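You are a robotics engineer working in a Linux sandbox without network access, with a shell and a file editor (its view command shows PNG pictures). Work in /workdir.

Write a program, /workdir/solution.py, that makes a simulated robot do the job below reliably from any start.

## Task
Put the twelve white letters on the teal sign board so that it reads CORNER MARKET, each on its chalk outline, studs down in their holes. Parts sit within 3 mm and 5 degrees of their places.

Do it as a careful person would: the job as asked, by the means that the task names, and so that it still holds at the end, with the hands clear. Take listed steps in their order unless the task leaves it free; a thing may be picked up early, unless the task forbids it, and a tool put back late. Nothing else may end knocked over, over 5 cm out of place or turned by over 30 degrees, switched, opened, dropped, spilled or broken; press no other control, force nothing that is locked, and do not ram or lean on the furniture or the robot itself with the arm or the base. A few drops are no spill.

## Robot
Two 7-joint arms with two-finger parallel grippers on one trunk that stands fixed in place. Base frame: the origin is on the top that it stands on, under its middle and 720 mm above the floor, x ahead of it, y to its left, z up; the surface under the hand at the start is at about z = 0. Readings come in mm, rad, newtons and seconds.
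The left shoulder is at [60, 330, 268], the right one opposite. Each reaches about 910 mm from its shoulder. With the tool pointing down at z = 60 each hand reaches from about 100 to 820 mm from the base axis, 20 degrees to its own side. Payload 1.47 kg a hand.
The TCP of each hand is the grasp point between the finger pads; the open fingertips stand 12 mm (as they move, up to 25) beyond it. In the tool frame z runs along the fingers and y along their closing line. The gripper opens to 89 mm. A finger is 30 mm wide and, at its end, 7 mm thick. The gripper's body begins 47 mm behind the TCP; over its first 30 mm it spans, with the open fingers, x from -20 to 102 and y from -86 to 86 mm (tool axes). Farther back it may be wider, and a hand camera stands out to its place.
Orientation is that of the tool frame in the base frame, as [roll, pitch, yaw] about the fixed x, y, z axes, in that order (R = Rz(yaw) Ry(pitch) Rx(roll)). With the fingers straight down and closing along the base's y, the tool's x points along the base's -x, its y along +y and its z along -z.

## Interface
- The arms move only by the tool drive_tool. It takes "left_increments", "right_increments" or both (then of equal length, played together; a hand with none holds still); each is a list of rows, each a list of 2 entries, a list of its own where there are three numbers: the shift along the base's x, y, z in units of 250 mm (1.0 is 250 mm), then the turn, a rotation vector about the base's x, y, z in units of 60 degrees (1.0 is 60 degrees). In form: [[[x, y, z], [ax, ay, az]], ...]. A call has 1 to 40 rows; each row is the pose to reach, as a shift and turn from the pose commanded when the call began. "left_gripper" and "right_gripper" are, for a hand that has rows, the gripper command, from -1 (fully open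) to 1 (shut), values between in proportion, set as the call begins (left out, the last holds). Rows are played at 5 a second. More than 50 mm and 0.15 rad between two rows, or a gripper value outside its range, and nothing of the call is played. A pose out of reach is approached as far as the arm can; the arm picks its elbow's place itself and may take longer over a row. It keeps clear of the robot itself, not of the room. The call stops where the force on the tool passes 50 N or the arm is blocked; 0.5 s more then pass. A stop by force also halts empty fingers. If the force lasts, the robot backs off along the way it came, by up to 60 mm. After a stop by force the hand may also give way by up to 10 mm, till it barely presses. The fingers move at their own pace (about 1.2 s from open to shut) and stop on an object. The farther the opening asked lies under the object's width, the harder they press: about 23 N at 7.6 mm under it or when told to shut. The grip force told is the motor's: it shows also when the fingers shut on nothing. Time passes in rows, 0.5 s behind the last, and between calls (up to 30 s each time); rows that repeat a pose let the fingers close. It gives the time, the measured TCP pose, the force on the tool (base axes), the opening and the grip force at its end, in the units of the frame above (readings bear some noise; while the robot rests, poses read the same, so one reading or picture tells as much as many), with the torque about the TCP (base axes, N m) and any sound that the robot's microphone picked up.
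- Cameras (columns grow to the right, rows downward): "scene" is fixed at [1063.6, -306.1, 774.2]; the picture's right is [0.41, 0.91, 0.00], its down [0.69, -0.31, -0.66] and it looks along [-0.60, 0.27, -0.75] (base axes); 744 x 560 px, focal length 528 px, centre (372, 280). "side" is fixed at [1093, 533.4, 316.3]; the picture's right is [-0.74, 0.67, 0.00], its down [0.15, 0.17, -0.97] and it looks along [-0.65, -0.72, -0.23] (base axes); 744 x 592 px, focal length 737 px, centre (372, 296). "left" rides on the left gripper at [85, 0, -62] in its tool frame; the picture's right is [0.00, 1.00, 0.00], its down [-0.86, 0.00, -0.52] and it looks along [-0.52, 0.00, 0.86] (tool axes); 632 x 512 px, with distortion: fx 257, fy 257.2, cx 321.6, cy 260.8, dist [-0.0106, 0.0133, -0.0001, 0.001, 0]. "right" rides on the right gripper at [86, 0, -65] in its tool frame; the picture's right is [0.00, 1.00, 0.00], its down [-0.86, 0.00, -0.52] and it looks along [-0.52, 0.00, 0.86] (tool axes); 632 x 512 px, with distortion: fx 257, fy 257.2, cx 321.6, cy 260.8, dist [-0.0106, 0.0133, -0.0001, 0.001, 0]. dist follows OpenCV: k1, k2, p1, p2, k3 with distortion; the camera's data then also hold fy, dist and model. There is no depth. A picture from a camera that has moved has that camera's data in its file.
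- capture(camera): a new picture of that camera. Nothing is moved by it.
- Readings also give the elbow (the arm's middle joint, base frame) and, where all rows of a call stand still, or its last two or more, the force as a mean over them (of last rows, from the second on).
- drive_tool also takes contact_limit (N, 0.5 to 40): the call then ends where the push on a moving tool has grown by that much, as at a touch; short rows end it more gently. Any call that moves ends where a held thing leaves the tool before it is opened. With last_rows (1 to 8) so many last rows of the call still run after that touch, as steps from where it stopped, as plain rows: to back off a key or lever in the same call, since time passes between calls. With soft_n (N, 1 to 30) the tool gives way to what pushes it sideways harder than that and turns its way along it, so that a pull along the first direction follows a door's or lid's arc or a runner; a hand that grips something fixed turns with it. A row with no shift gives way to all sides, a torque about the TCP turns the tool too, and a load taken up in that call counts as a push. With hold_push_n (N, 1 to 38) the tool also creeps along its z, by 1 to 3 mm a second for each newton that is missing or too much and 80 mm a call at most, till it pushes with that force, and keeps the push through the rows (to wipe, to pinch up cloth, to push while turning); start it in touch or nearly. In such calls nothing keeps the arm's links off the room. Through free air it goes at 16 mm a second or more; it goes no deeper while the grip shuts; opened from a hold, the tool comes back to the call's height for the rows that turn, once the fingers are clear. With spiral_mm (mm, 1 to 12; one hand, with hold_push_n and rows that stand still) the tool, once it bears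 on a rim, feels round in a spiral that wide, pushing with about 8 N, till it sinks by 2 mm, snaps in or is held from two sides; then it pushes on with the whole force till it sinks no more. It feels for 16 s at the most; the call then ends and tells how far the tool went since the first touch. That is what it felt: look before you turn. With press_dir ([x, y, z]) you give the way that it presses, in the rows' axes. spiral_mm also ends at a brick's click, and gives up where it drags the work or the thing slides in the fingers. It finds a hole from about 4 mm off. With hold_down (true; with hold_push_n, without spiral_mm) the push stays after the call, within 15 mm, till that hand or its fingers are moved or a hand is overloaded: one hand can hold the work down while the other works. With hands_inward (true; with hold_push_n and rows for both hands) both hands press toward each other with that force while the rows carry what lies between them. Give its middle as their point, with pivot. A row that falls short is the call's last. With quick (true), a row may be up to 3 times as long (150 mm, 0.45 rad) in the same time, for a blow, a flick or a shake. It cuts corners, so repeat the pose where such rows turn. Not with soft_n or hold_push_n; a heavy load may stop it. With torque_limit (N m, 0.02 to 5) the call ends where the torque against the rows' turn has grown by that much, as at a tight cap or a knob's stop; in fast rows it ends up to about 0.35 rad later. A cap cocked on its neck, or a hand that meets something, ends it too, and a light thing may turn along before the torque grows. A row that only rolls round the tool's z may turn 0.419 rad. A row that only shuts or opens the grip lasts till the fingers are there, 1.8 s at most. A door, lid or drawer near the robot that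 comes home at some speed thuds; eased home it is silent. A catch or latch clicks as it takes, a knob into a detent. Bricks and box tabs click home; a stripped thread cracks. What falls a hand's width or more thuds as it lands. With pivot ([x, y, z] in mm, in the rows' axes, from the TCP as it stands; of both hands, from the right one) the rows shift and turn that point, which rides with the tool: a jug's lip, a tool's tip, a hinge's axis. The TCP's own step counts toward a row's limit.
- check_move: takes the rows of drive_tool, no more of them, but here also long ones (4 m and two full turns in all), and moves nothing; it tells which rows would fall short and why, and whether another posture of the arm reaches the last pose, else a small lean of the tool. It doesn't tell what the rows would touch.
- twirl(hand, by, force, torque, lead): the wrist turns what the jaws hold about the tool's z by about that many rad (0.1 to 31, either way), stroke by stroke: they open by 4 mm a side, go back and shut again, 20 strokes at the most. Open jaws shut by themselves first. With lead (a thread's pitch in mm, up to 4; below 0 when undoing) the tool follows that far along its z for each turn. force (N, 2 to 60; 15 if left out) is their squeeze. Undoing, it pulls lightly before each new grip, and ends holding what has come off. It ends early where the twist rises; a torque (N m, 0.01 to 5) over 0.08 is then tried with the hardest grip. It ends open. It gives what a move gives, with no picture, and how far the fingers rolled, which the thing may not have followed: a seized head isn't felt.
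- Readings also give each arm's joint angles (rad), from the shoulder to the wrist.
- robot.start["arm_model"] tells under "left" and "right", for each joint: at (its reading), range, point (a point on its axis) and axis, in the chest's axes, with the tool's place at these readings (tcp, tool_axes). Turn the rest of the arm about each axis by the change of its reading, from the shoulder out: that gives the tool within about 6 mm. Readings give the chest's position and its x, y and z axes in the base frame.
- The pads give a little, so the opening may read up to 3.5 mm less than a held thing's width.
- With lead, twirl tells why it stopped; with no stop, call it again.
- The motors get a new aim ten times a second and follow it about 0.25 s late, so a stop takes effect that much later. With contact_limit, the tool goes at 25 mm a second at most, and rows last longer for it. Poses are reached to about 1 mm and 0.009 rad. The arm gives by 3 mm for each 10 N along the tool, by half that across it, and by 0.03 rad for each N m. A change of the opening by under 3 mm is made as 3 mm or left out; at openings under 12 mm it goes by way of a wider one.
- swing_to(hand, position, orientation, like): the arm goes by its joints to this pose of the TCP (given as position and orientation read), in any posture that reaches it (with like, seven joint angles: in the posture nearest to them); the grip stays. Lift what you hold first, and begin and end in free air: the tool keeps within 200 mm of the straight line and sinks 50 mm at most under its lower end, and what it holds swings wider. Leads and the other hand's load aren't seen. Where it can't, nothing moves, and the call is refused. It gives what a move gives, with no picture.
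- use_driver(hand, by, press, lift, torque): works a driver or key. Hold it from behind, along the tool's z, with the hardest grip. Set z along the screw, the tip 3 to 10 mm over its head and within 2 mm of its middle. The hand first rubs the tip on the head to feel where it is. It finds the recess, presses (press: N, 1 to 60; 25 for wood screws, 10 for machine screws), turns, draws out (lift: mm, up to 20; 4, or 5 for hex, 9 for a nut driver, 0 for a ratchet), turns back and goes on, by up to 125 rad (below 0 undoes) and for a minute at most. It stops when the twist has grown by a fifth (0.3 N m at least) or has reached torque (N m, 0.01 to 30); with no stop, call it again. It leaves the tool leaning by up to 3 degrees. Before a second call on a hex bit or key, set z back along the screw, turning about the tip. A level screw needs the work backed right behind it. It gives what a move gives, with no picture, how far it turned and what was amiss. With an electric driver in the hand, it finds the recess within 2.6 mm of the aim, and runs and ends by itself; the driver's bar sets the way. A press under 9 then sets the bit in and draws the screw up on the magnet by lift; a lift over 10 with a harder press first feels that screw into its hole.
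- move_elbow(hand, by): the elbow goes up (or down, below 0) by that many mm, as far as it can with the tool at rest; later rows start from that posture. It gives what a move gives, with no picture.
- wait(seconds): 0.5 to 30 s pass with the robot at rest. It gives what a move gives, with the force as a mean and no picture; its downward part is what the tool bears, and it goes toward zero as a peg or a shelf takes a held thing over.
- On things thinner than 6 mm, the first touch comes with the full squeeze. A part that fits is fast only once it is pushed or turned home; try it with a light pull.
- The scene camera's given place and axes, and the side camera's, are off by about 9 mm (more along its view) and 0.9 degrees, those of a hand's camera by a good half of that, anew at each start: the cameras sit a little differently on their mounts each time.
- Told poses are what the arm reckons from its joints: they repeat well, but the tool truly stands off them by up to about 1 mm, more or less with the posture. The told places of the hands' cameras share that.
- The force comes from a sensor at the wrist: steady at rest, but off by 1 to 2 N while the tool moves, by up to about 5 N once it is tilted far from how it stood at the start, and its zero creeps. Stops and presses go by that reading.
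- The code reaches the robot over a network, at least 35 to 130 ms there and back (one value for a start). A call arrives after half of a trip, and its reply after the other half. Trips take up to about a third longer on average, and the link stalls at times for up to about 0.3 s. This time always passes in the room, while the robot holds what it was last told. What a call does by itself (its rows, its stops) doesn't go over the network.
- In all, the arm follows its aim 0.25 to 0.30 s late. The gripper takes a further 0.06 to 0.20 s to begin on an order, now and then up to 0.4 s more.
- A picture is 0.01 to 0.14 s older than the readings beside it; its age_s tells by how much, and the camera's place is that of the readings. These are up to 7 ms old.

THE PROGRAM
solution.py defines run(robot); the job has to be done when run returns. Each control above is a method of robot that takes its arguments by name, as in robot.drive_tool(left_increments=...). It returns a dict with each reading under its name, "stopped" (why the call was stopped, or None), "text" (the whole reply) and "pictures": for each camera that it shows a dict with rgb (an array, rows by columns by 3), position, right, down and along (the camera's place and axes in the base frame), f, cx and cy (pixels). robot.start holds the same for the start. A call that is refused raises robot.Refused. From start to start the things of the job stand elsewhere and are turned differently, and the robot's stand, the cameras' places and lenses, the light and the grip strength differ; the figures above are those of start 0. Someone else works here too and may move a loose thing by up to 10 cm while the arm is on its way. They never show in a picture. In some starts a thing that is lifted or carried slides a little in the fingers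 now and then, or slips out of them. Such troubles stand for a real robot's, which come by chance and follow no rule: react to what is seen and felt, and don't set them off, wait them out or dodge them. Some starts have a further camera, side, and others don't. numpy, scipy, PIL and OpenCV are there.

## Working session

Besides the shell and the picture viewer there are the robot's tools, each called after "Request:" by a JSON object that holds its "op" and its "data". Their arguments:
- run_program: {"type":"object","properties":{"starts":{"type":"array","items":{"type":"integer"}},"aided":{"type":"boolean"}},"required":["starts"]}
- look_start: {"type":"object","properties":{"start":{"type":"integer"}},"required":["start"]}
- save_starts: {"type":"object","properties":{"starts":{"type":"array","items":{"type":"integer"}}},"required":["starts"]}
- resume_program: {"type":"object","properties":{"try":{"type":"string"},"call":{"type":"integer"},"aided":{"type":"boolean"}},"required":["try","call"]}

Start 0 reads:
clock: 0.0
left_position: [383.8, 78.0, 308.0]
left_orientation: [-3.142, 0.0, -3.142]
left_wrist_force: [0.0, 0.0, 0.0]
left_ft_torque: [0.0, 0.0, 0.0]
left_gripper_width: 88.7
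left_finger_force: 0.1
left_joint angles: [0.817, -0.236, -0.14, 2.056, -0.033, 1.319, -2.452]
left_elbow: [53.0, 347.9, 565.1]
right_position: [358.8, -292.2, 333.1]
right_orientation: [3.14, 0.0, 3.14]
right_wrist_force: [0.0, 0.0, 0.0]
right_ft_torque: [0.0, 0.0, 0.0]
right_gripper_width: 88.7
right_finger_force: 0.0
right_joint angles: [1.22, -0.892, -0.675, 2.244, -0.51, 1.653, -2.433]
right_elbow: [21.2, -530.8, 483.9]
chest position: [0.1, 0.1, 268.0]
chest axes: [[1.0, -0.0002, 0.0], [0.0002, 1.0, 0.0], [0.0, 0.0, 1.0]]
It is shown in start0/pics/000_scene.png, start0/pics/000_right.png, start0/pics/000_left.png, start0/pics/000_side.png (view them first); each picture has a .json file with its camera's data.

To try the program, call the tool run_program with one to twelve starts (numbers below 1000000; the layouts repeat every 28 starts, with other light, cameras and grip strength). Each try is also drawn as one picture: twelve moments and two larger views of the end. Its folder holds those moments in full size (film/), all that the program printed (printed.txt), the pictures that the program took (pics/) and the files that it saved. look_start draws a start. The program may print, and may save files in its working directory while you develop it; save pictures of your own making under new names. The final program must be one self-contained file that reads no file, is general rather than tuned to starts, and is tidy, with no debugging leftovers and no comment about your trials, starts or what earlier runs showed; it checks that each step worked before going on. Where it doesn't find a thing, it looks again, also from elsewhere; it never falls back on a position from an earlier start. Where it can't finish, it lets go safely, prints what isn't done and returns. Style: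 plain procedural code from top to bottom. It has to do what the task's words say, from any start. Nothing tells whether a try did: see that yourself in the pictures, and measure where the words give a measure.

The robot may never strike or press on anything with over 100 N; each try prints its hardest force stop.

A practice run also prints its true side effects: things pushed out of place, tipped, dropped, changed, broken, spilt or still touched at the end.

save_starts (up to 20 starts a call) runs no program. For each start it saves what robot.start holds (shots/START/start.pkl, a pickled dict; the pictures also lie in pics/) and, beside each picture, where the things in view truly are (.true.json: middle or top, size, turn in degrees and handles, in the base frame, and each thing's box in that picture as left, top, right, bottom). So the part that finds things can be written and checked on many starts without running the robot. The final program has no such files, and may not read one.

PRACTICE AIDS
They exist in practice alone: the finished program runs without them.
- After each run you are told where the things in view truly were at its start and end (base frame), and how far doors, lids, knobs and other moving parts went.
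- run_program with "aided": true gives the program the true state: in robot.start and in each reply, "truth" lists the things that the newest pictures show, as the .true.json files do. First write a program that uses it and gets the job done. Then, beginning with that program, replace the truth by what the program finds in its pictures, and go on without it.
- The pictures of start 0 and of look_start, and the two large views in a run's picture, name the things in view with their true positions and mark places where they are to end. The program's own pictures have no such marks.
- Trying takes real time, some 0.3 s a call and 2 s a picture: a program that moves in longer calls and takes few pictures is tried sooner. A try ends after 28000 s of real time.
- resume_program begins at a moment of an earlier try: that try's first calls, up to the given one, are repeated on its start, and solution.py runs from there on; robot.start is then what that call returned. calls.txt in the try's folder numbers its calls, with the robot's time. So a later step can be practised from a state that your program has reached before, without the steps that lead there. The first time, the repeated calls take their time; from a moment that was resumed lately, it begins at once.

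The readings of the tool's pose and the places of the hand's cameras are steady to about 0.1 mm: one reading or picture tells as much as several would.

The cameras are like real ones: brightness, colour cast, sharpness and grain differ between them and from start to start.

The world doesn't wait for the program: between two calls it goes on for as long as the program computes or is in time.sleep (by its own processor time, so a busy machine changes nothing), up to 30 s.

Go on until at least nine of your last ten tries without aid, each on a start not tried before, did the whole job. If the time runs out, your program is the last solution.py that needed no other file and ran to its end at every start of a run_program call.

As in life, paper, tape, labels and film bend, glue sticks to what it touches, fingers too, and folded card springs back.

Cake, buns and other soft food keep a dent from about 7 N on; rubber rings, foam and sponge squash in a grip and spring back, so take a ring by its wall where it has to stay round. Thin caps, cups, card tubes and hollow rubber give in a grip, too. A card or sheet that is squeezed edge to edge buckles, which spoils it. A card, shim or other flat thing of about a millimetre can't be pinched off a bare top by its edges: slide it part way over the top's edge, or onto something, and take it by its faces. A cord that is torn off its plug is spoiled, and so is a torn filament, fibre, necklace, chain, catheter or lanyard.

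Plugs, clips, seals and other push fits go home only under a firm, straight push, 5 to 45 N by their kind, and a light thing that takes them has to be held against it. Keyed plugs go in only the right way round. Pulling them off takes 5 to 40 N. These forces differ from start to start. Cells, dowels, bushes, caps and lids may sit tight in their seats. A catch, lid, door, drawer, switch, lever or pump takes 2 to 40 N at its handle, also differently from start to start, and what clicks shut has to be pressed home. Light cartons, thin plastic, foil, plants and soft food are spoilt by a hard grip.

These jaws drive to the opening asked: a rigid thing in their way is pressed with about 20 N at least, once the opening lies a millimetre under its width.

```bash
cd /workdir; ls -laR . | head -60; cat start0/pics/*.json; nproc; python3 -V; python3 -c "import cv2, numpy, scipy; print(cv2.__version__, numpy.__version__, scipy.__version__)"; pip list 2>/dev/null
```

```text
.:
total 16
drwxr-xr-x  4 agent agent 4096 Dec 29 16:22 .
drwxr-xr-x 22 root  root  4096 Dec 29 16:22 ..
drwxr-xr-x  2 agent agent 4096 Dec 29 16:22 pics
drwxr-xr-x  3 agent agent 4096 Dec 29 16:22 start0

./pics:
total 8
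drwxr-xr-x 2 agent agent 4096 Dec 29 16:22 .
drwxr-xr-x 4 agent agent 4096 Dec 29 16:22 ..

./start0:
total 12
drwxr-xr-x 3 agent agent 4096 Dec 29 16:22 .
drwxr-xr-x 4 agent agent 4096 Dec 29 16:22 ..
drwxr-xr-x 2 agent agent 4096 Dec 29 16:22 pics

./start0/pics:
total 2348
drwxr-xr-x 2 agent agent   4096 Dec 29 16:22 .
drwxr-xr-x 3 agent agent   4096 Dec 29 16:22 ..
-rw-r--r-- 1 agent agent    267 Jan  1  1970 000_left.json
-rw-r--r-- 1 agent agent 503182 Jan  1  1970 000_left.png
-rw-r--r-- 1 agent agent    272 Jan  1  1970 000_right.json
-rw-r--r-- 1 agent agent 448634 Jan  1  1970 000_right.png
-rw-r--r-- 1 agent agent    196 Jan  1  1970 000_scene.json
-rw-r--r-- 1 agent agent 654813 Jan  1  1970 000_scene.png
-rw-r--r-- 1 agent agent    196 Jan  1  1970 000_side.json
-rw-r--r-- 1 agent agent 769717 Jan  1  1970 000_side.png
{"position": [299.0, 77.6, 371.4], "right": [0.0, 1.0, -0.0003], "down": [0.8565, 0.0002, 0.5162], "along": [0.5162, -0.0003, -0.8565], "f": 257.0, "cx": 321.6, "cy": 260.8, "fy": 257.2, "dist": [-0.0106, 0.0133, -0.0001, 0.001, 0], "model": "radial", "age_s": 0.017}{"position": [272.4, -292.4, 396.4], "right": [0.0014, 1.0, 0.0006], "down": [0.8562, -0.0015, 0.5167], "along": [0.5167, -0.0002, -0.8562], "f": 257.0, "cx": 321.6, "cy": 260.8, "fy": 257.2, "dist": [-0.0106, 0.0133, -0.0001, 0.001, 0], "model": "radial", "age_s": 0.025}{"position": [1063.6, -306.1, 774.2], "right": [0.4144, 0.9101, 0.0], "down": [0.6865, -0.3126, -0.6565], "along": [-0.5975, 0.2721, -0.7543], "f": 528.1, "cx": 372.0, "cy": 280.0, "age_s": 0.101}{"position": [1093.0, 533.4, 316.3], "right": [-0.7441, 0.6681, 0.0], "down": [0.1549, 0.1725, -0.9728], "along": [-0.6499, -0.7238, -0.2318], "f": 736.9, "cx": 372.0, "cy": 296.0, "age_s": 0.066}2
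Python 3.13.15
4.12.0 2.3.5 1.16.1
```

View /workdir/start0/pics/000_scene.png

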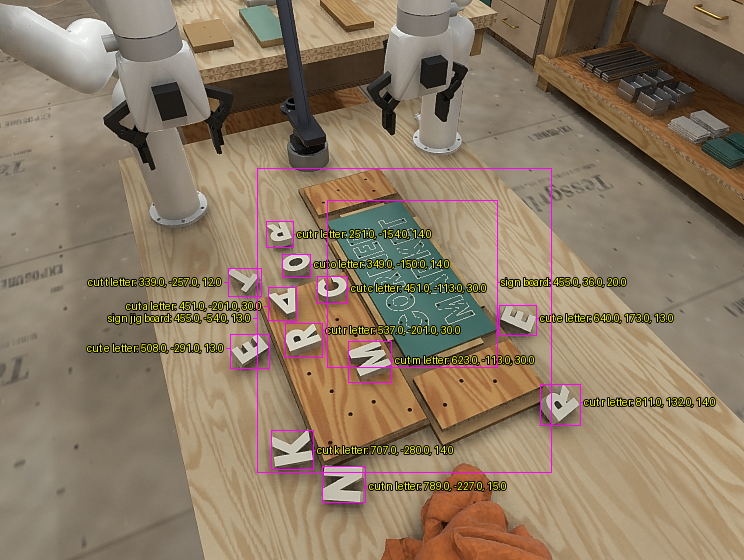

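View /workdir/start0/pics/000_right.png

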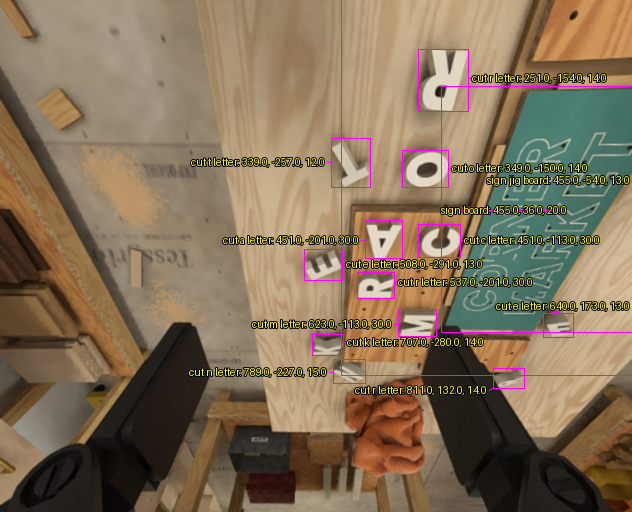

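View /workdir/start0/pics/000_left.png

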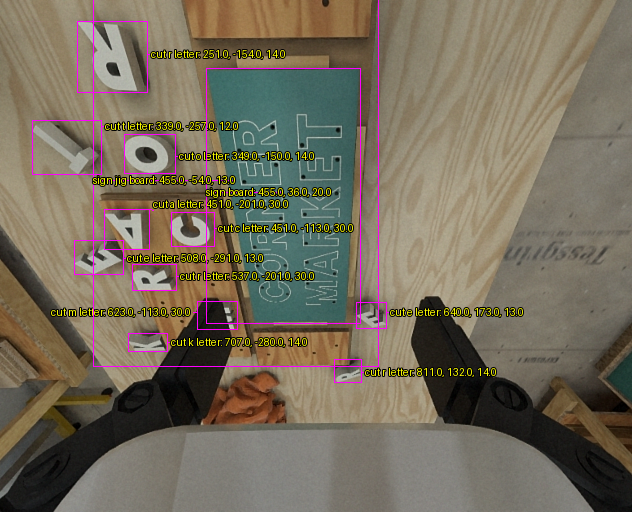

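View /workdir/start0/pics/000_side.png

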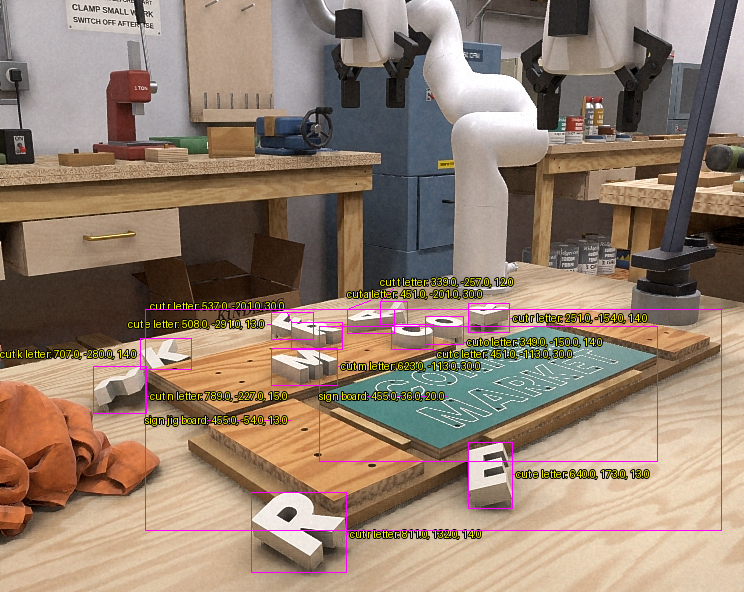

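Request:
{"op": "save_starts", "data": {"starts": [0,1,2,3,4,5,6,7,8,9,10,11,12,13]}}

```text
shots/0: start.pkl, pics/000_scene.true.json, pics/000_right.true.json, pics/000_left.true.json, pics/000_side.true.json
shots/1: start.pkl, pics/000_scene.true.json, pics/000_right.true.json, pics/000_left.true.json, pics/000_side.true.json
shots/2: start.pkl, pics/000_scene.true.json, pics/000_right.true.json, pics/000_left.true.json, pics/000_side.true.json
shots/3: start.pkl, pics/000_scene.true.json, pics/000_right.true.json, pics/000_left.true.json, pics/000_side.true.json
shots/4: start.pkl, pics/000_scene.true.json, pics/000_right.true.json, pics/000_left.true.json, pics/000_side.true.json
shots/5: start.pkl, pics/000_scene.true.json, pics/000_right.true.json, pics/000_left.true.json, pics/000_side.true.json
shots/6: start.pkl, pics/000_scene.true.json, pics/000_right.true.json, pics/000_left.true.json, pics/000_side.true.json
shots/7: start.pkl, pics/000_scene.true.json, pics/000_right.true.json, pics/000_left.true.json, pics/000_side.true.json
shots/8: start.pkl, pics/000_scene.true.json, pics/000_right.true.json, pics/000_left.true.json, pics/000_side.true.json
shots/9: start.pkl, pics/000_scene.true.json, pics/000_right.true.json, pics/000_left.true.json, pics/000_side.true.json
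shots/10: start.pkl, pics/000_scene.true.json, pics/000_right.true.json, pics/000_left.true.json, pics/000_side.true.json
shots/11: start.pkl, pics/000_scene.true.json, pics/000_right.true.json, pics/000_left.true.json, pics/000_side.true.json
shots/12: start.pkl, pics/000_scene.true.json, pics/000_right.true.json, pics/000_left.true.json, pics/000_side.true.json
shots/13: start.pkl, pics/000_scene.true.json, pics/000_right.true.json, pics/000_left.true.json, pics/000_side.true.json
```

Request:
{"op": "save_starts", "data": {"starts": [14,15,16,17,18,19,20,21,22,23,24,25,26,27]}}

```text
shots/14: start.pkl, pics/000_scene.true.json, pics/000_right.true.json, pics/000_left.true.json, pics/000_side.true.json
shots/15: start.pkl, pics/000_scene.true.json, pics/000_right.true.json, pics/000_left.true.json, pics/000_side.true.json
shots/16: start.pkl, pics/000_scene.true.json, pics/000_right.true.json, pics/000_left.true.json, pics/000_side.true.json
shots/17: start.pkl, pics/000_scene.true.json, pics/000_right.true.json, pics/000_left.true.json, pics/000_side.true.json
shots/18: start.pkl, pics/000_scene.true.json, pics/000_right.true.json, pics/000_left.true.json, pics/000_side.true.json
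shots/19: start.pkl, pics/000_scene.true.json, pics/000_right.true.json, pics/000_left.true.json, pics/000_side.true.json
shots/20: start.pkl, pics/000_scene.true.json, pics/000_right.true.json, pics/000_left.true.json, pics/000_side.true.json
shots/21: start.pkl, pics/000_scene.true.json, pics/000_right.true.json, pics/000_left.true.json, pics/000_side.true.json
shots/22: start.pkl, pics/000_scene.true.json, pics/000_right.true.json, pics/000_left.true.json, pics/000_side.true.json
shots/23: start.pkl, pics/000_scene.true.json, pics/000_right.true.json, pics/000_left.true.json, pics/000_side.true.json
shots/24: start.pkl, pics/000_scene.true.json, pics/000_right.true.json, pics/000_left.true.json, pics/000_side.true.json
shots/25: start.pkl, pics/000_scene.true.json, pics/000_right.true.json, pics/000_left.true.json, pics/000_side.true.json
shots/26: start.pkl, pics/000_scene.true.json, pics/000_right.true.json, pics/000_left.true.json, pics/000_side.true.json
shots/27: start.pkl, pics/000_scene.true.json, pics/000_right.true.json, pics/000_left.true.json, pics/000_side.true.json
```

```bash
cd /workdir; ls -R shots/0; cat shots/0/pics/000_scene.true.json; python3 -c "
import pickle
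s=pickle.load(open('shots/0/start.pkl','rb'))
for k,v in s.items():
    if k=='pictures':
        for c,p in v.items():
            print(c,{kk:(vv if kk!='rgb' else vv.shape) for kk,vv in p.items()})
    else: print(k,repr(v))
"
```

```text
shots/0:
pics
start.pkl

shots/0/pics:
000_left.json
000_left.png
000_left.true.json
000_right.json
000_right.png
000_right.true.json
000_scene.json
000_scene.png
000_scene.true.json
000_side.json
000_side.png
000_side.true.json
{"time_s": 0.0, "things": [{"name": "cut c letter", "centre": [451.0, -113.0, 30.0], "size": [47.0, 55.0, 28.0], "yaw": 180.0, "tilt": 0, "foot_top_z": [16.0, 44.0], "box": [317, 276, 347, 303]}, {"name": "cut o letter", "centre": [349.0, -150.0, 14.0], "size": [45.0, 56.0, 28.0], "yaw": -175.0, "tilt": 0, "foot_top_z": [0.0, 28.0], "box": [282, 254, 310, 277]}, {"name": "cut r letter", "centre": [537.0, -201.0, 30.0], "size": [40.0, 56.0, 28.0], "yaw": -180.0, "tilt": 0, "foot_top_z": [16.0, 44.0], "box": [285, 323, 322, 357]}, {"name": "cut n letter", "centre": [789.0, -227.0, 15.0], "size": [46.0, 56.0, 28.0], "yaw": -28.0, "tilt": 20, "foot_top_z": [-9.0, 40.0], "box": [322, 466, 365, 502]}, {"name": "cut e letter", "centre": [508.0, -291.0, 13.0], "size": [32.0, 56.0, 28.0], "yaw": -160.0, "tilt": 22, "foot_top_z": [-9.0, 36.0], "box": [230, 334, 269, 368]}, {"name": "cut r letter", "centre": [811.0, 132.0, 14.0], "size": [40.0, 56.0, 28.0], "yaw": -169.0, "tilt": 19, "foot_top_z": [-9.0, 38.0], "box": [540, 384, 580, 425]}, {"name": "cut m letter", "centre": [623.0, -113.0, 30.0], "size": [52.0, 56.0, 28.0], "yaw": 180.0, "tilt": 0, "foot_top_z": [16.0, 44.0], "box": [348, 341, 391, 382]}, {"name": "cut a letter", "centre": [451.0, -201.0, 30.0], "size": [52.0, 56.0, 28.0], "yaw": -90.0, "tilt": 0, "foot_top_z":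 [16.0, 44.0], "box": [268, 287, 296, 320]}, {"name": "cut r letter", "centre": [251.0, -154.0, 14.0], "size": [40.0, 56.0, 28.0], "yaw": -92.0, "tilt": 0, "foot_top_z": [0.0, 28.0], "box": [266, 221, 293, 247]}, {"name": "cut k letter", "centre": [707.0, -280.0, 14.0], "size": [46.0, 56.0, 28.0], "yaw": 168.0, "tilt": 18, "foot_top_z": [-10.0, 38.0], "box": [271, 430, 313, 469]}, {"name": "cut e letter", "centre": [640.0, 173.0, 13.0], "size": [32.0, 56.0, 28.0], "yaw": 129.0, "tilt": 22, "foot_top_z": [-9.0, 36.0], "box": [499, 305, 536, 335]}, {"name": "cut t letter", "centre": [339.0, -257.0, 12.0], "size": [40.0, 56.0, 28.0], "yaw": -58.0, "tilt": 17, "foot_top_z": [-10.0, 34.0], "box": [228, 268, 261, 296]}, {"name": "sign board", "centre": [455.0, 36.0, 20.0], "size": [390.0, 174.0, 12.0], "yaw": 180.0, "tilt": 0, "foot_top_z": [14.0, 26.0], "box": [327, 200, 497, 367]}, {"name": "sign jig board", "centre": [455.0, -54.0, 13.0], "size": [680.0, 386.0, 26.0], "yaw": 180.0, "tilt": 0, "foot_top_z": [0.0, 26.0], "box": [257, 168, 551, 472]}]}stopped None
text 'clock: 0.0\nleft_position: [383.8, 78.0, 308.0]\nleft_orientation: [-3.142, 0.0, -3.142]\nleft_wrist_force: [0.0, 0.0, 0.0]\nleft_ft_torque: [0.0, 0.0, 0.0]\nleft_gripper_width: 88.7\nleft_finger_force: 0.1\nleft_joint angles: [0.817, -0.236, -0.14, 2.056, -0.033, 1.319, -2.452]\nleft_elbow: [53.0, 347.9, 565.1]\nright_position: [358.8, -292.2, 333.1]\nright_orientation: [3.14, 0.0, 3.14]\nright_wrist_force: [0.0, 0.0, 0.0]\nright_ft_torque: [0.0, 0.0, 0.0]\nright_gripper_width: 88.7\nright_finger_force: 0.0\nright_joint angles: [1.22, -0.892, -0.675, 2.244, -0.51, 1.653, -2.433]\nright_elbow: [21.2, -530.8, 483.9]\nchest position: [0.1, 0.1, 268.0]\nchest axes: [[1.0, -0.0002, 0.0], [0.0002, 1.0, 0.0], [0.0, 0.0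, 1.0]]'
clock 0.0
left_position [383.8, 78.0, 308.0]
left_orientation [-3.142, 0.0, -3.142]
left_wrist_force [0.0, 0.0, 0.0]
left_ft_torque [0.0, 0.0, 0.0]
left_gripper_width 88.7
left_finger_force 0.1
left_joint angles [0.817, -0.236, -0.14, 2.056, -0.033, 1.319, -2.452]
left_elbow [53.0, 347.9, 565.1]
right_position [358.8, -292.2, 333.1]
right_orientation [3.14, 0.0, 3.14]
right_wrist_force [0.0, 0.0, 0.0]
right_ft_torque [0.0, 0.0, 0.0]
right_gripper_width 88.7
right_finger_force 0.0
right_joint angles [1.22, -0.892, -0.675, 2.244, -0.51, 1.653, -2.433]
right_elbow [21.2, -530.8, 483.9]
chest position [0.1, 0.1, 268.0]
chest axes [[1.0, -0.0002, 0.0], [0.0002, 1.0, 0.0], [0.0, 0.0, 1.0]]
scene {'position': array([1063.6, -306.1,  774.2]), 'right': array([0.4144, 0.9101, 0.    ]), 'down': array([ 0.6865, -0.3126, -0.6565]), 'along': array([-0.5975,  0.2721, -0.7543]), 'f': 528.1, 'cx': 372.0, 'cy': 280.0, 'age_s': 0.101, 'rgb': (560, 744, 3)}
right {'position': array([ 272.4, -292.4,  396.4]), 'right': array([1.4e-03, 1.0e+00, 6.0e-04]), 'down': array([ 0.8562, -0.0015,  0.5167]), 'along': array([ 5.167e-01, -2.000e-04, -8.562e-01]), 'f': 257.0, 'cx': 321.6, 'cy': 260.8, 'fy': 257.2, 'dist': array([-0.0106,  0.0133, -0.0001,  0.001 ,  0.    ]), 'model': 'radial', 'age_s': 0.025, 'rgb': (512, 632, 3)}
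left {'position': array([299. ,  77.6, 371.4]), 'right': array([ 0.e+00,  1.e+00, -3.e-04]), 'down': array([8.565e-01, 2.000e-04, 5.162e-01]), 'along': array([ 5.162e-01, -3.000e-04, -8.565e-01]), 'f': 257.0, 'cx': 321.6, 'cy': 260.8, 'fy': 257.2, 'dist': array([-0.0106,  0.0133, -0.0001,  0.001 ,  0.    ]), 'model': 'radial', 'age_s': 0.017, 'rgb': (512, 632, 3)}
side {'position': array([1093. ,  533.4,  316.3]), 'right': array([-0.7441,  0.6681,  0.    ]), 'down': array([ 0.1549,  0.1725, -0.9728]), 'along': array([-0.6499, -0.7238, -0.2318]), 'f': 736.9, 'cx': 372.0, 'cy': 296.0, 'age_s': 0.066, 'rgb': (592, 744, 3)}
arm_model {'left': {'at': [0.81699, -0.23649, -0.13893, 2.05635, -0.03334, 1.31999, -2.45166], 'range': [[-3.05433, 3.05433], [-2.02458, 2.05949], [-3.05433, 3.05433], [-0.05236, 3.15905], [-3.05433, 3.05433], [-1.65806, 3.10669], [-3.05433, 3.05433]], 'point': [[60.0, 330.0, 0.0], [60.0, 330.0, 0.0], [13.0, 380.0, 284.9], [52.9, 348.2, 297.1], [325.3, 126.7, 287.0], [325.3, 126.7, 287.0], [383.8, 78.3, 190.0]], 'axis': [[0.0, 0.0, -1.0], [0.729, 0.6845, 0.0], [0.1603, -0.1708, -0.9722], [0.6299, 0.776, -0.0324], [-0.747, 0.6167, 0.2485], [0.6366, 0.7712, -0.0002], [0.0003, 0.0, 1.0]], 'slides': [False, False, False, False, False, False, False], 'tcp': [383.8, 78.3, 40.2], 'tool_axes': [[-1.0, 0.0002, 0.0003], [0.0002, 1.0, 0.0], [-0.0003, 0.0, -1.0]]}, 'right': {'at': [1.21929, -0.89151, -0.67492, 2.24467, -0.50911, 1.65248, -2.43281], 'range': [[-3.05433, 3.05433], [-2.02458, 2.05949], [-3.05433, 3.05433], [-0.05236, 3.15905], [-3.05433, 3.05433], [-1.65806, 3.10669], [-3.05433, 3.05433]], 'point': [[60.0, -330.0, 0.0], [60.0, -330.0, 0.0], [-18.5, -544.0, 184.1], [21.2, -531.1, 216.0], [301.0, -341.7, 311.7], [301.0, -341.7, 311.7], [358.8, -292.2, 214.8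]], 'axis': [[0.0, 0.0, 1.0], [-0.9388, 0.3443, 0.0], [-0.2679, -0.7304, 0.6283], [-0.5978, 0.6374, 0.4862], [0.7576, 0.6475, 0.0826], [-0.6498, 0.7601, 0.0005], [0.0005, 0.0011, -1.0]], 'slides': [False, False, False, False, False, False, False], 'tcp': [358.9, -292.1, 65.0], 'tool_axes': [[-1.0, 0.0015, -0.0005], [0.0015, 1.0, 0.0011], [0.0005, 0.0011, -1.0]]}}
```

```bash
cd /workdir; mkdir -p dev view; cat > dev/summ.py <<'E'
import pickle, json, glob, numpy as np
from PIL import Image, ImageDraw
for i in range(28):
    s=pickle.load(open(f'shots/{i}/start.pkl','rb'))
    th={}
    for f in glob.glob(f'shots/{i}/pics/*.true.json'):
        for t in json.load(open(f))['things']:
            th[(t['name'],tuple(t['centre']))]=t
    print('==',i,list(s['pictures']),s['left_position'],s['right_position'],s['chest position'], s['pictures']['scene']['position'])
    for k,t in sorted(th.items()):
        print('   ',t['name'].replace('cut ','').replace(' letter',''),[int(x) for x in t['centre']],[int(x) for x in t['size']],int(t['yaw']),t['tilt'], end=';')
    print()
for j in range(0,28,6):
    W=Image.new('RGB',(744*3,560*2))
    for k in range(6):
        if j+k<28:
            s=pickle.load(open(f'shots/{j+k}/start.pkl','rb'))
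            im=Image.fromarray(s['pictures']['scene']['rgb']); ImageDraw.Draw(im).text((5,5),str(j+k),fill='yellow')
            W.paste(im,(744*(k%3),560*(k//3)))
    W.save(f'view/scenes{j}.jpg',quality=90)
E
python3 dev/summ.py
```

```text
== 0 ['scene', 'right', 'left', 'side'] [383.8, 78.0, 308.0] [358.8, -292.2, 333.1] [0.1, 0.1, 268.0] [1063.6 -306.1  774.2]
    a [451, -201, 30] [52, 56, 28] -90 0;    c [451, -113, 30] [47, 55, 28] 180 0;    e [508, -291, 13] [32, 56, 28] -160 22;    e [640, 173, 13] [32, 56, 28] 129 22;    k [707, -280, 14] [46, 56, 28] 168 18;    m [623, -113, 30] [52, 56, 28] 180 0;    n [789, -227, 15] [46, 56, 28] -28 20;    o [349, -150, 14] [45, 56, 28] -175 0;    r [251, -154, 14] [40, 56, 28] -92 0;    r [537, -201, 30] [40, 56, 28] -180 0;    r [811, 132, 14] [40, 56, 28] -169 19;    t [339, -257, 12] [40, 56, 28] -58 17;    sign board [455, 36, 20] [390, 174, 12] 180 0;    sign jig board [455, -54, 13] [680, 386, 26] 180 0;
== 1 ['scene', 'right', 'left', 'side'] [461.1, 42.7, 230.7] [364.6, -285.9, 333.4] [-0.1, 0.0, 268.2] [1004.7 -704.6 1143.7]
    a [509, -285, 12] [52, 56, 28] 86 14;    c [401, -113, 30] [47, 55, 28] 180 0;    e [403, -299, 13] [32, 56, 28] -29 22;    e [790, -13, 14] [32, 56, 28] 162 180;    k [707, -293, 14] [46, 56, 28] 27 18;    m [733, -162, 18] [52, 56, 28] -135 21;    n [659, -113, 30] [46, 56, 28] 180 0;    o [38, 178, 14] [45, 56, 28] 152 180;    r [320, -123, 14] [40, 56, 28] -6 0;    r [328, -248, 14] [40, 56, 28] 46 19;    r [699, 169, 14] [40, 56, 28] -5 19;    t [232, -120, 12] [40, 56, 28] 75 17;    sign board [405, 36, 20] [390, 174, 12] 180 0;    sign jig board [405, -54, 13] [680, 386, 26] 180 0;
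== 2 ['scene', 'right', 'left', 'side'] [462.4, 19.9, 288.4] [401.8, -281.5, 261.7] [-0.0, 0.0, 267.9] [810.7 890.2 838.6]
    a [259, -184, 12] [52, 56, 28] 142 14;    c [401, -113, 30] [47, 55, 28] 180 0;    e [644, -288, 13] [32, 56, 28] -130 22;    e [763, 99, 16] [32, 56, 28] 8 11;    k [752, -194, 14] [46, 56, 28] 65 180;    m [573, -113, 30] [52, 56, 28] 180 0;    n [489, -288, 14] [46, 56, 28] -153 0;    o [133, 84, 30] [45, 56, 28] -90 0;    r [176, -122, 14] [40, 56, 28] 82 0;    r [262, -112, 14] [40, 56, 28] 60 0;    r [686, 177, 14] [40, 56, 28] -122 0;    t [487, -113, 30] [40, 56, 28] 90 0;    sign board [405, 36, 20] [390, 174, 12] 180 0;    sign jig board [405, -54, 13] [680, 386, 26] 180 0;
== 3 ['scene', 'right', 'left', 'side'] [381.2, 90.1, 311.8] [374.7, -272.2, 301.6] [-0.0, 0.1, 268.0] [1181.9 -363.6 1092.6]
    a [283, -168, 12] [52, 56, 28] -139 14;    c [401, -113, 30] [47, 55, 28] 180 0;    e [463, -303, 13] [32, 56, 28] 64 22;    e [512, 182, 13] [32, 56, 28] -96 22;    k [668, -291, 23] [46, 56, 28] -86 90;    m [573, -113, 30] [52, 56, 28] 180 0;    n [738, -137, 14] [46, 56, 28] -20 0;    o [133, 84, 30] [45, 56, 28] -90 0;    r [133, -12, 30] [40, 56, 28] -180 0;    r [380, -279, 14] [40, 56, 28] -9 0;    r [757, 95, 21] [40, 56, 28] -112 16;    t [197, -151, 12] [40, 56, 28] 43 17;    sign board [405, 36, 20] [390, 174, 12] 180 0;    sign jig board [405, -54, 13] [680, 386, 26] 180 0;
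== 4 ['scene', 'right', 'left', 'side'] [505.3, 105.8, 255.6] [413.8, -353.7, 284.7] [0.1, -0.1, 268.1] [ 971.3 -493.9  814.3]
    a [293, -266, 12] [52, 56, 28] -87 14;    c [401, -113, 30] [47, 55, 28] 180 0;    e [670, -298, 16] [32, 56, 28] -78 90;    e [794, 18, 16] [32, 56, 28] 175 90;    k [611, -278, 14] [46, 56, 28] -109 3;    m [317, -164, 14] [52, 56, 28] -162 15;    n [744, -115, 14] [46, 56, 28] -17 0;    o [133, 84, 30] [45, 56, 28] -90 0;    r [97, 155, 20] [40, 56, 28] -164 29;    r [231, -95, 16] [40, 56, 28] 139 4;    r [685, 168, 14] [40, 56, 28] -133 0;    t [495, -262, 20] [40, 56, 28] -105 129;    sign board [405, 36, 20] [390, 174, 12] -180 0;    sign jig board [405, -54, 13] [680, 386, 26] 180 0;
== 5 ['scene', 'right', 'left', 'side'] [376.5, 107.0, 339.2] [423.7, -325.7, 254.9] [0.1, -0.0, 268.0] [1027.2  351.9  664.8]
    a [355, -274, 13] [52, 56, 28] -36 14;    c [401, -113, 30] [47, 55, 28] 180 0;    e [652, 169, 16] [32, 56, 28] -137 90;    e [721, -274, 16] [32, 56, 28] -173 90;    k [737, -160, 14] [46, 56, 28] -16 18;    m [435, -290, 14] [52, 56, 28] -95 15;    n [752, -68, 18] [46, 56, 28] 18 27;    o [213, -142, 14] [45, 56, 28] 112 0;    r [314, -174, 14] [40, 56, 28] 71 0;    r [646, -287, 14] [40, 56, 28] -178 0;    r [760, 53, 20] [40, 56, 28] 71 29;    t [487, -113, 30] [40, 56, 28] 90 0;    sign board [405, 36, 20] [390, 174, 12] 180 0;    sign jig board [405, -54, 13] [680, 386, 26] 180 0;
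== 6 ['scene', 'right', 'left', 'side'] [462.6, -8.4, 337.5] [444.0, -399.1, 293.4] [0.1, 0.0, 268.0] [ 811.7 -491.5  882. ]
    a [306, -136, 12] [52, 56, 28] 47 14;    c [401, -113, 30] [47, 55, 28] -180 0;    e [672, 171, 13] [32, 56, 28] 63 22;    e [729, -146, 13] [32, 56, 28] -5 22;    k [329, -254, 13] [46, 56, 28] 133 16;    m [573, -113, 30] [52, 56, 28] -180 0;    n [418, -292, 14] [46, 56, 28] 165 0;    o [176, -163, 14] [45, 56, 28] -139 0;    r [133, -12, 30] [40, 56, 28] -180 0;    r [501, -287, 14] [40, 56, 28] 160 0;    r [803, 95, 14] [40, 56, 28] 0 180;    t [707, -263, 14] [40, 56, 28] -64 180;    sign board [405, 36, 20] [390, 174, 12] -180 0;    sign jig board [405, -54, 13] [680, 386, 26] -180 0;
== 7 ['scene', 'right', 'left', 'side'] [462.6, 19.3, 286.8] [453.3, -452.9, 257.3] [-0.1, 0.0, 267.9] [1404.7 -602.1  770.4]
    a [334, -185, 12] [52, 56, 28] -13 14;    c [401, -113, 30] [47, 55, 28] 180 0;    e [554, 172, 14] [32, 56, 28] 38 16;    e [573, -201, 30] [32, 56, 28] 90 0;    k [399, -291, 14] [46, 56, 28] -168 18;    m [660, -291, 14] [52, 56, 28] -66 15;    n [659, -113, 30] [46, 56, 28] 180 0;    o [218, -200, 14] [45, 56, 28] 36 0;    r [181, -107, 14] [40, 56, 28] 121 0;    r [713, 168, 13] [40, 56, 28] 82 22;    r [737, -165, 14] [40, 56, 28] 108 0;    t [749, -74, 12] [40, 56, 28] 136 17;    sign board [405, 36, 20] [390, 174, 12] 180 0;    sign jig board [405, -54, 13] [680, 386, 26] 180 0;
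== 8 ['scene', 'right', 'left', 'side'] [387.5, 59.0, 300.7] [358.6, -292.5, 347.2] [-0.0, 0.2, 268.0] [ 802.9 -559.8  819.4]
    a [444, -318, 12] [52, 56, 28] -90 14;    c [401, -113, 30] [47, 55, 28] 180 0;    e [573, -201, 30] [32, 56, 28] 90 0;    e [746, 161, 13] [32, 56, 28] 71 22;    k [724, -234, 20] [46, 56, 28] -179 38;    m [646, -286, 14] [52, 56, 28] 2 15;    n [744, -147, 14] [46, 56, 28] 55 16;    o [126, -91, 13] [45, 56, 28] 71 25;    r [218, -107, 14] [40, 56, 28] 27 0;    r [294, -152, 14] [40, 56, 28] 104 0;    r [675, 37, 30] [40, 56, 28] 124 0;    t [487, -113, 30] [40, 56, 28] 90 0;    sign board [405, 36, 20] [390, 174, 12] 180 0;    sign jig board [405, -54, 13] [680, 386, 26] 180 0;
== 9 ['scene', 'right', 'left', 'side'] [378.8, 99.7, 346.8] [405.1, -316.7, 263.5] [-0.0, -0.0, 267.9] [ 898.5 -627.8  618.9]
    a [390, -294, 12] [52, 56, 28] -79 14;    c [401, -113, 30] [47, 55, 28] 180 0;    e [544, 187, 16] [32, 56, 28] 174 90;    e [570, -275, 16] [32, 56, 28] -17 90;    k [639, -275, 13] [46, 56, 28] -174 16;    m [719, -43, 30] [52, 56, 28] -8 0;    n [736, -210, 19] [46, 56, 28] -42 34;    o [148, -108, 14] [45, 56, 28] 103 0;    r [227, -183, 14] [40, 56, 28] 92 0;    r [305, -152, 14] [40, 56, 28] 93 0;    r [767, 65, 14] [40, 56, 28] -1 19;    t [315, -231, 12] [40, 56, 28] -4 17;    sign board [405, 36, 20] [390, 174, 12] 180 0;    sign jig board [405, -54, 13] [680, 386, 26] 180 0;
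== 10 ['scene', 'right', 'left', 'side'] [383.8, 73.0, 351.6] [375.3, -269.6, 334.3] [0.1, 0.0, 268.0] [715.  569.5 786.5]
    a [749, -272, 12] [52, 56, 28] -13 14;    c [401, -113, 30] [47, 55, 28] 180 0;    e [302, -195, 13] [32, 56, 28] 36 22;    e [655, 171, 13] [32, 56, 28] 86 22;    k [480, -284, 14] [46, 56, 28] -110 18;    m [736, -179, 14] [52, 56, 28] -81 15;    n [714, -91, 22] [46, 56, 28] -103 33;    o [210, -130, 14] [45, 56, 28] 101 0;    r [131, 174, 14] [40, 56, 28] 28 0;    r [377, -278, 16] [40, 56, 28] 137 26;    r [772, 22, 13] [40, 56, 28] -80 22;    t [487, -113, 30] [40, 56, 28] 90 0;    sign board [405, 36, 20] [390, 174, 12] 180 0;    sign jig board [405, -54, 13] [680, 386, 26] 180 0;
== 11 ['scene', 'right', 'left', 'side'] [387.1, 62.4, 301.5] [371.0, -344.5, 335.7] [0.2, -0.1, 268.0] [ 867.9 -636.3  651.1]
    a [568, -307, 14] [52, 56, 28] -104 180;    c [401, -113, 30] [47, 55, 28] -180 0;    e [311, -263, 13] [32, 56, 28] 6 22;    e [689, 150, 20] [32, 56, 28] -149 30;    k [731, -253, 14] [46, 56, 28] -105 18;    m [573, -113, 30] [52, 56, 28] -180 0;    n [640, -283, 14] [46, 56, 28] -111 0;    o [301, 172, 14] [45, 56, 28] -37 0;    r [304, -96, 14] [40, 56, 28] -179 0;    r [739, -98, 16] [40, 56, 28] 143 27;    r [766, 50, 14] [40, 56, 28] 148 19;    t [487, -113, 30] [40, 56, 28] 90 0;    sign board [405, 36, 20] [390, 174, 12] -180 0;    sign jig board [405, -54, 13] [680, 386, 26] -180 0;
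== 12 ['scene', 'right', 'left', 'side'] [387.8, 56.5, 331.9] [361.5, -289.9, 341.6] [-0.1, -0.1, 268.1] [ 915.5 -496.9  783.4]
    a [169, -146, 12] [52, 56, 28] 65 14;    c [401, -113, 30] [47, 55, 28] 180 0;    e [563, 185, 13] [32, 56, 28] 160 22;    e [722, -176, 13] [32, 56, 28] 0 22;    k [659, -201, 30] [46, 56, 28] 180 0;    m [667, -302, 14] [52, 56, 28] -43 15;    n [791, -62, 20] [46, 56, 28] -19 165;    o [133, 84, 30] [45, 56, 28] -90 0;    r [133, -12, 30] [40, 56, 28] -180 0;    r [453, -286, 14] [40, 56, 28] 30 19;    r [785, 148, 14] [40, 56, 28] 1 180;    t [259, -170, 12] [40, 56, 28] -139 17;    sign board [405, 36, 20] [390, 174, 12] 180 0;    sign jig board [405, -54, 13] [680, 386, 26] 180 0;
== 13 ['scene', 'right', 'left', 'side'] [387.8, 56.5, 298.3] [440.4, -354.1, 299.6] [-0.1, -0.1, 268.0] [1104.3   27.   735.1]
    a [327, -225, 12] [52, 56, 28] -7 14;    c [401, -113, 30] [47, 55, 28] 180 0;    e [573, -201, 30] [32, 56, 28] 90 0;    e [696, 182, 13] [32, 56, 28] -126 22;    k [659, -201, 30] [46, 56, 28] -180 0;    m [516, -281, 14] [52, 56, 28] 73 15;    n [659, -113, 30] [46, 56, 28] -180 0;    o [133, -99, 14] [45, 56, 28] 120 0;    r [272, -116, 14] [40, 56, 28] -40 0;    r [719, -275, 14] [40, 56, 28] 43 0;    r [760, 55, 23] [40, 56, 28] -144 90;    t [487, -113, 30] [40, 56, 28] 90 0;    sign board [405, 36, 20] [390, 174, 12] -180 0;    sign jig board [405, -54, 13] [680, 386, 26] -180 0;
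== 14 ['scene', 'right', 'left', 'side'] [527.3, 84.8, 348.7] [404.9, -310.7, 300.5] [-0.0, 0.1, 268.0] [1011.2 -346.   815.1]
    a [186, -184, 12] [52, 56, 28] -88 14;    c [401, -113, 30] [47, 55, 28] 180 0;    e [650, 176, 13] [32, 56, 28] -162 22;    e [745, -239, 13] [32, 56, 28] 163 22;    k [633, -277, 17] [46, 56, 28] -141 22;    m [511, -302, 14] [52, 56, 28] -62 15;    n [748, -132, 14] [46, 56, 28] -112 16;    o [41, 144, 13] [45, 56, 28] -75 25;    r [175, -101, 13] [40, 56, 28] -13 22;    r [356, -283, 14] [40, 56, 28] 42 0;    r [677, -12, 30] [40, 56, 28] 180 0;    t [294, -171, 12] [40, 56, 28] 89 17;    sign board [405, 36, 20] [390, 174, 12] 180 0;    sign jig board [405, -54, 13] [680, 386, 26] 180 0;
== 15 ['scene', 'right', 'left', 'side'] [386.9, 59.8, 310.6] [419.9, -415.3, 279.5] [0.1, -0.0, 267.9] [ 942.9 -426.1  866.3]
    a [401, -201, 30] [52, 56, 28] -90 0;    c [401, -113, 30] [47, 55, 28] 180 0;    e [330, -103, 13] [32, 56, 28] 142 22;    e [762, 40, 20] [32, 56, 28] 27 30;    k [389, -292, 14] [46, 56, 28] -172 18;    m [642, -305, 14] [52, 56, 28] -46 15;    n [734, -104, 21] [46, 56, 28] 124 15;    o [160, 168, 13] [45, 56, 28] 151 25;    r [128, -72, 22] [40, 56, 28] 40 34;    r [473, -313, 14] [40, 56, 28] -101 180;    r [691, 185, 14] [40, 56, 28] 95 0;    t [283, -252, 12] [40, 56, 28] -68 17;    sign board [405, 36, 20] [390, 174, 12] 180 0;    sign jig board [405, -54, 13] [680, 386, 26] 180 0;
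== 16 ['scene', 'right', 'left', 'side'] [486.7, 97.5, 262.2] [361.6, -288.3, 347.3] [-0.0, -0.0, 268.0] [1007.1 -816.3  977.7]
    a [240, -137, 12] [52, 56, 28] -88 14;    c [401, -113, 30] [47, 55, 28] 180 0;    e [580, 175, 13] [32, 56, 28] 13 22;    e [740, -121, 13] [32, 56, 28] -75 22;    k [729, -226, 13] [46, 56, 28] -14 16;    m [614, -290, 14] [52, 56, 28] -80 15;    n [659, -113, 30] [46, 56, 28] 180 0;    o [134, -90, 14] [45, 56, 28] -91 0;    r [145, 172, 14] [40, 56, 28] -11 0;    r [422, -286, 14] [40, 56, 28] -66 0;    r [677, -12, 30] [40, 56, 28] -180 0;    t [520, -296, 12] [40, 56, 28] 45 17;    sign board [405, 36, 20] [390, 174, 12] 180 0;    sign jig board [405, -54, 13] [680, 386, 26] 180 0;
== 17 ['scene', 'right', 'left', 'side'] [387.8, 50.8, 292.8] [336.9, -199.0, 350.7] [-0.1, 0.1, 268.2] [1355.5  107.5 1036.4]
    a [226, -186, 12] [52, 56, 28] 27 14;    c [401, -113, 30] [47, 55, 28] 180 0;    e [312, -236, 13] [32, 56, 28] -39 22;    e [783, 25, 14] [32, 56, 28] -162 180;    k [659, -201, 30] [46, 56, 28] 180 0;    m [573, -113, 30] [52, 56, 28] 180 0;    n [726, -247, 15] [46, 56, 28] 151 19;    o [68, 157, 13] [45, 56, 28] 113 25;    r [325, -148, 14] [40, 56, 28] 160 0;    r [487, -201, 30] [40, 56, 28] -180 0;    r [645, 166, 17] [40, 56, 28] 149 42;    t [445, -294, 12] [40, 56, 28] -38 17;    sign board [405, 36, 20] [390, 174, 12] 180 0;    sign jig board [405, -54, 13] [680, 386, 26] 180 0;
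== 18 ['scene', 'right', 'left', 'side'] [472.7, 130.9, 251.8] [289.5, -658.0, 286.8] [-0.0, -0.0, 268.1] [1067.4 -821.7 1118.7]
    a [407, -281, 12] [52, 56, 28] 98 14;    c [401, -113, 30] [47, 55, 28] -180 0;    e [315, -117, 13] [32, 56, 28] 142 22;    e [772, 81, 16] [32, 56, 28] 112 90;    k [680, -283, 23] [46, 56, 28] -11 90;    m [573, -113, 30] [52, 56, 28] 180 0;    n [735, -128, 14] [46, 56, 28] -91 0;    o [199, -126, 14] [45, 56, 28] -66 0;    r [133, -12, 30] [40, 56, 28] -180 0;    r [487, -201, 30] [40, 56, 28] -180 0;    r [586, 178, 14] [40, 56, 28] -166 0;    t [487, -113, 30] [40, 56, 28] 90 0;    sign board [405, 36, 20] [390, 174, 12] -180 0;    sign jig board [405, -54, 13] [680, 386, 26] -180 0;
== 19 ['scene', 'right', 'left', 'side'] [462.7, 17.4, 344.2] [474.3, -455.5, 311.5] [-0.0, -0.2, 267.8] [1386.7  192.5  907.3]
    a [401, -201, 30] [52, 56, 28] -90 0;    c [401, -113, 30] [47, 55, 28] 180 0;    e [794, -31, 17] [32, 56, 28] -5 173;    e [806, 39, 14] [32, 56, 28] 16 180;    k [439, -273, 14] [46, 56, 28] -91 18;    m [322, -211, 14] [52, 56, 28] 80 12;    n [708, -251, 23] [46, 56, 28] 25 36;    o [126, -105, 14] [45, 56, 28] -121 0;    r [133, -12, 30] [40, 56, 28] -180 0;    r [224, -148, 14] [40, 56, 28] -18 0;    r [714, 169, 16] [40, 56, 28] -30 27;    t [487, -113, 30] [40, 56, 28] 90 0;    sign board [405, 36, 20] [390, 174, 12] 180 0;    sign jig board [405, -54, 13] [680, 386, 26] 180 0;
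== 20 ['scene', 'right', 'left', 'side'] [538.4, 81.0, 265.6] [389.2, -250.8, 281.3] [-0.1, 0.2, 267.8] [1060.4 -495.6  690.5]
    a [273, -86, 12] [52, 56, 28] 73 14;    c [401, -113, 30] [47, 55, 28] 180 0;    e [573, -201, 30] [32, 56, 28] 90 0;    e [649, 161, 20] [32, 56, 28] -7 23;    k [438, -278, 14] [46, 56, 28] -80 18;    m [697, -287, 14] [52, 56, 28] 21 15;    n [650, -52, 30] [46, 56, 28] 108 0;    o [173, -106, 14] [45, 56, 28] 176 0;    r [48, 137, 14] [40, 56, 28] -19 19;    r [373, -278, 14] [40, 56, 28] -173 0;    r [776, 72, 14] [40, 56, 28] 34 28;    t [244, -164, 12] [40, 56, 28] 124 17;    sign board [405, 36, 20] [390, 174, 12] 180 0;    sign jig board [405, -54, 13] [680, 386, 26] 180 0;
== 21 ['scene', 'right', 'left', 'side'] [462.0, 4.3, 286.5] [377.4, -267.3, 329.1] [0.1, -0.1, 268.0] [1050.2 -498.8  681.9]
    a [371, -161, 12] [52, 56, 28] -28 14;    c [451, -113, 30] [47, 55, 28] 180 0;    e [424, -286, 13] [32, 56, 28] 36 22;    e [588, 166, 13] [32, 56, 28] -91 22;    k [716, -302, 14] [46, 56, 28] 93 18;    m [529, -302, 14] [52, 56, 28] -113 15;    n [786, -265, 14] [46, 56, 28] -89 0;    o [245, -175, 14] [45, 56, 28] 18 0;    r [261, -98, 14] [40, 56, 28] -116 0;    r [710, 156, 14] [40, 56, 28] -100 19;    r [797, -108, 14] [40, 56, 28] -178 0;    t [537, -113, 30] [40, 56, 28] 90 0;    sign board [455, 36, 20] [390, 174, 12] 180 0;    sign jig board [455, -54, 13] [680, 386, 26] 180 0;
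== 22 ['scene', 'right', 'left', 'side'] [386.4, 63.5, 303.4] [419.8, -341.9, 294.0] [0.1, 0.2, 268.0] [1014.4 -454.1  701.9]
    a [630, -284, 12] [52, 56, 28] 66 14;    c [401, -113, 30] [47, 55, 28] 180 0;    e [319, -99, 13] [32, 56, 28] 156 22;    e [536, 173, 13] [32, 56, 28] 10 22;    k [702, -285, 14] [46, 56, 28] -137 18;    m [725, -188, 20] [52, 56, 28] -101 28;    n [659, -113, 30] [46, 56, 28] 180 0;    o [254, -125, 14] [45, 56, 28] 167 0;    r [133, -12, 30] [40, 56, 28] -180 0;    r [486, -260, 18] [40, 56, 28] -119 37;    r [644, 182, 14] [40, 56, 28] -15 0;    t [287, -217, 12] [40, 56, 28] 128 17;    sign board [405, 36, 20] [390, 174, 12] 180 0;    sign jig board [405, -54, 13] [680, 386, 26] 180 0;
== 23 ['scene', 'right', 'left', 'side'] [451.9, 98.8, 255.6] [379.3, -266.1, 361.0] [-0.1, 0.2, 267.9] [1133.6 -110.5  755. ]
    a [643, -287, 12] [52, 56, 28] -4 14;    c [401, -113, 30] [47, 55, 28] 180 0;    e [314, -173, 13] [32, 56, 28] -108 22;    e [765, 110, 13] [32, 56, 28] -18 22;    k [721, -236, 20] [46, 56, 28] 178 39;    m [573, -113, 30] [52, 56, 28] 180 0;    n [733, -131, 19] [46, 56, 28] 157 34;    o [145, 166, 14] [45, 56, 28] -36 0;    r [166, -108, 14] [40, 56, 28] -58 0;    r [315, -106, 14] [40, 56, 28] 8 0;    r [638, 179, 14] [40, 56, 28] 105 0;    t [494, -280, 12] [40, 56, 28] 1 17;    sign board [405, 36, 20] [390, 174, 12] 180 0;    sign jig board [405, -54, 13] [680, 386, 26] 180 0;
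== 24 ['scene', 'right', 'left', 'side'] [383.8, 79.0, 287.1] [440.1, -242.5, 252.4] [-0.1, 0.1, 268.2] [1006.3 -203.3  848.4]
    a [358, -144, 16] [52, 56, 28] 111 90;    c [451, -113, 30] [47, 55, 28] 180 0;    e [428, -289, 16] [32, 56, 28] 162 90;    e [792, 152, 14] [32, 56, 28] 42 22;    k [717, -276, 16] [46, 56, 28] 170 20;    m [623, -113, 30] [52, 56, 28] 180 0;    n [709, -113, 30] [46, 56, 28] 180 0;    o [248, -110, 14] [45, 56, 28] -158 0;    r [183, -12, 30] [40, 56, 28] -180 0;    r [519, -259, 18] [40, 56, 28] -122 38;    r [834, -45, 18] [40, 56, 28] -15 169;    t [825, -111, 16] [40, 56, 28] -172 173;    sign board [455, 36, 20] [390, 174, 12] 180 0;    sign jig board [455, -54, 13] [680, 386, 26] 180 0;
== 25 ['scene', 'right', 'left', 'side'] [381.5, 89.0, 327.3] [475.5, -408.0, 278.5] [-0.0, 0.0, 268.0] [833.1 319.8 853.6]
    a [177, -111, 14] [52, 56, 28] -59 180;    c [401, -113, 30] [47, 55, 28] -180 0;    e [313, -125, 13] [32, 56, 28] -89 22;    e [765, 56, 13] [32, 56, 28] 0 22;    k [772, -199, 14] [46, 56, 28] 14 180;    m [258, -205, 14] [52, 56, 28] -40 15;    n [763, -109, 14] [46, 56, 28] -167 180;    o [132, 168, 14] [45, 56, 28] -10 0;    r [133, -12, 30] [40, 56, 28] -180 0;    r [246, -114, 14] [40, 56, 28] 119 19;    r [602, 166, 14] [40, 56, 28] -98 0;    t [448, -297, 12] [40, 56, 28] -99 17;    sign board [405, 36, 20] [390, 174, 12] 180 0;    sign jig board [405, -54, 13] [680, 386, 26] 180 0;
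== 26 ['scene', 'right', 'left', 'side'] [459.1, 64.4, 265.2] [365.0, -285.5, 312.7] [0.1, 0.0, 268.0] [ 936.  -354.9  800.3]
    a [311, -104, 12] [52, 56, 28] 52 14;    c [401, -113, 30] [47, 55, 28] 180 0;    e [475, -283, 13] [32, 56, 28] 49 22;    e [589, 170, 13] [32, 56, 28] 60 22;    k [735, -194, 15] [46, 56, 28] -163 21;    m [573, -113, 30] [52, 56, 28] 180 0;    n [659, -113, 30] [46, 56, 28] 180 0;    o [133, 84, 30] [45, 56, 28] -90 0;    r [278, -215, 14] [40, 56, 28] 52 0;    r [487, -201, 30] [40, 56, 28] -180 0;    r [677, -12, 30] [40, 56, 28] -180 0;    t [655, -275, 12] [40, 56, 28] 112 17;    sign board [405, 36, 20] [390, 174, 12] 180 0;    sign jig board [405, -54, 13] [680, 386, 26] 180 0;
== 27 ['scene', 'right', 'left', 'side'] [459.9, 52.3, 360.1] [471.4, -365.0, 293.0] [-0.0, 0.0, 267.9] [1125.9 -484.2  641.3]
    a [234, -100, 12] [52, 56, 28] 98 14;    c [401, -113, 30] [47, 55, 28] 180 0;    e [397, -290, 13] [32, 56, 28] -114 22;    e [521, 174, 13] [32, 56, 28] -53 22;    k [734, -253, 13] [46, 56, 28] -109 16;    m [511, -301, 14] [52, 56, 28] -26 15;    n [659, -113, 30] [46, 56, 28] 180 0;    o [79, 189, 14] [45, 56, 28] 109 180;    r [133, -12, 30] [40, 56, 28] -180 0;    r [487, -201, 30] [40, 56, 28] -180 0;    r [771, 127, 13] [40, 56, 28] -2 22;    t [737, -147, 12] [40, 56, 28] 96 17;    sign board [405, 36, 20] [390, 174, 12] 180 0;    sign jig board [405, -54, 13] [680, 386, 26] 180 0;
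```

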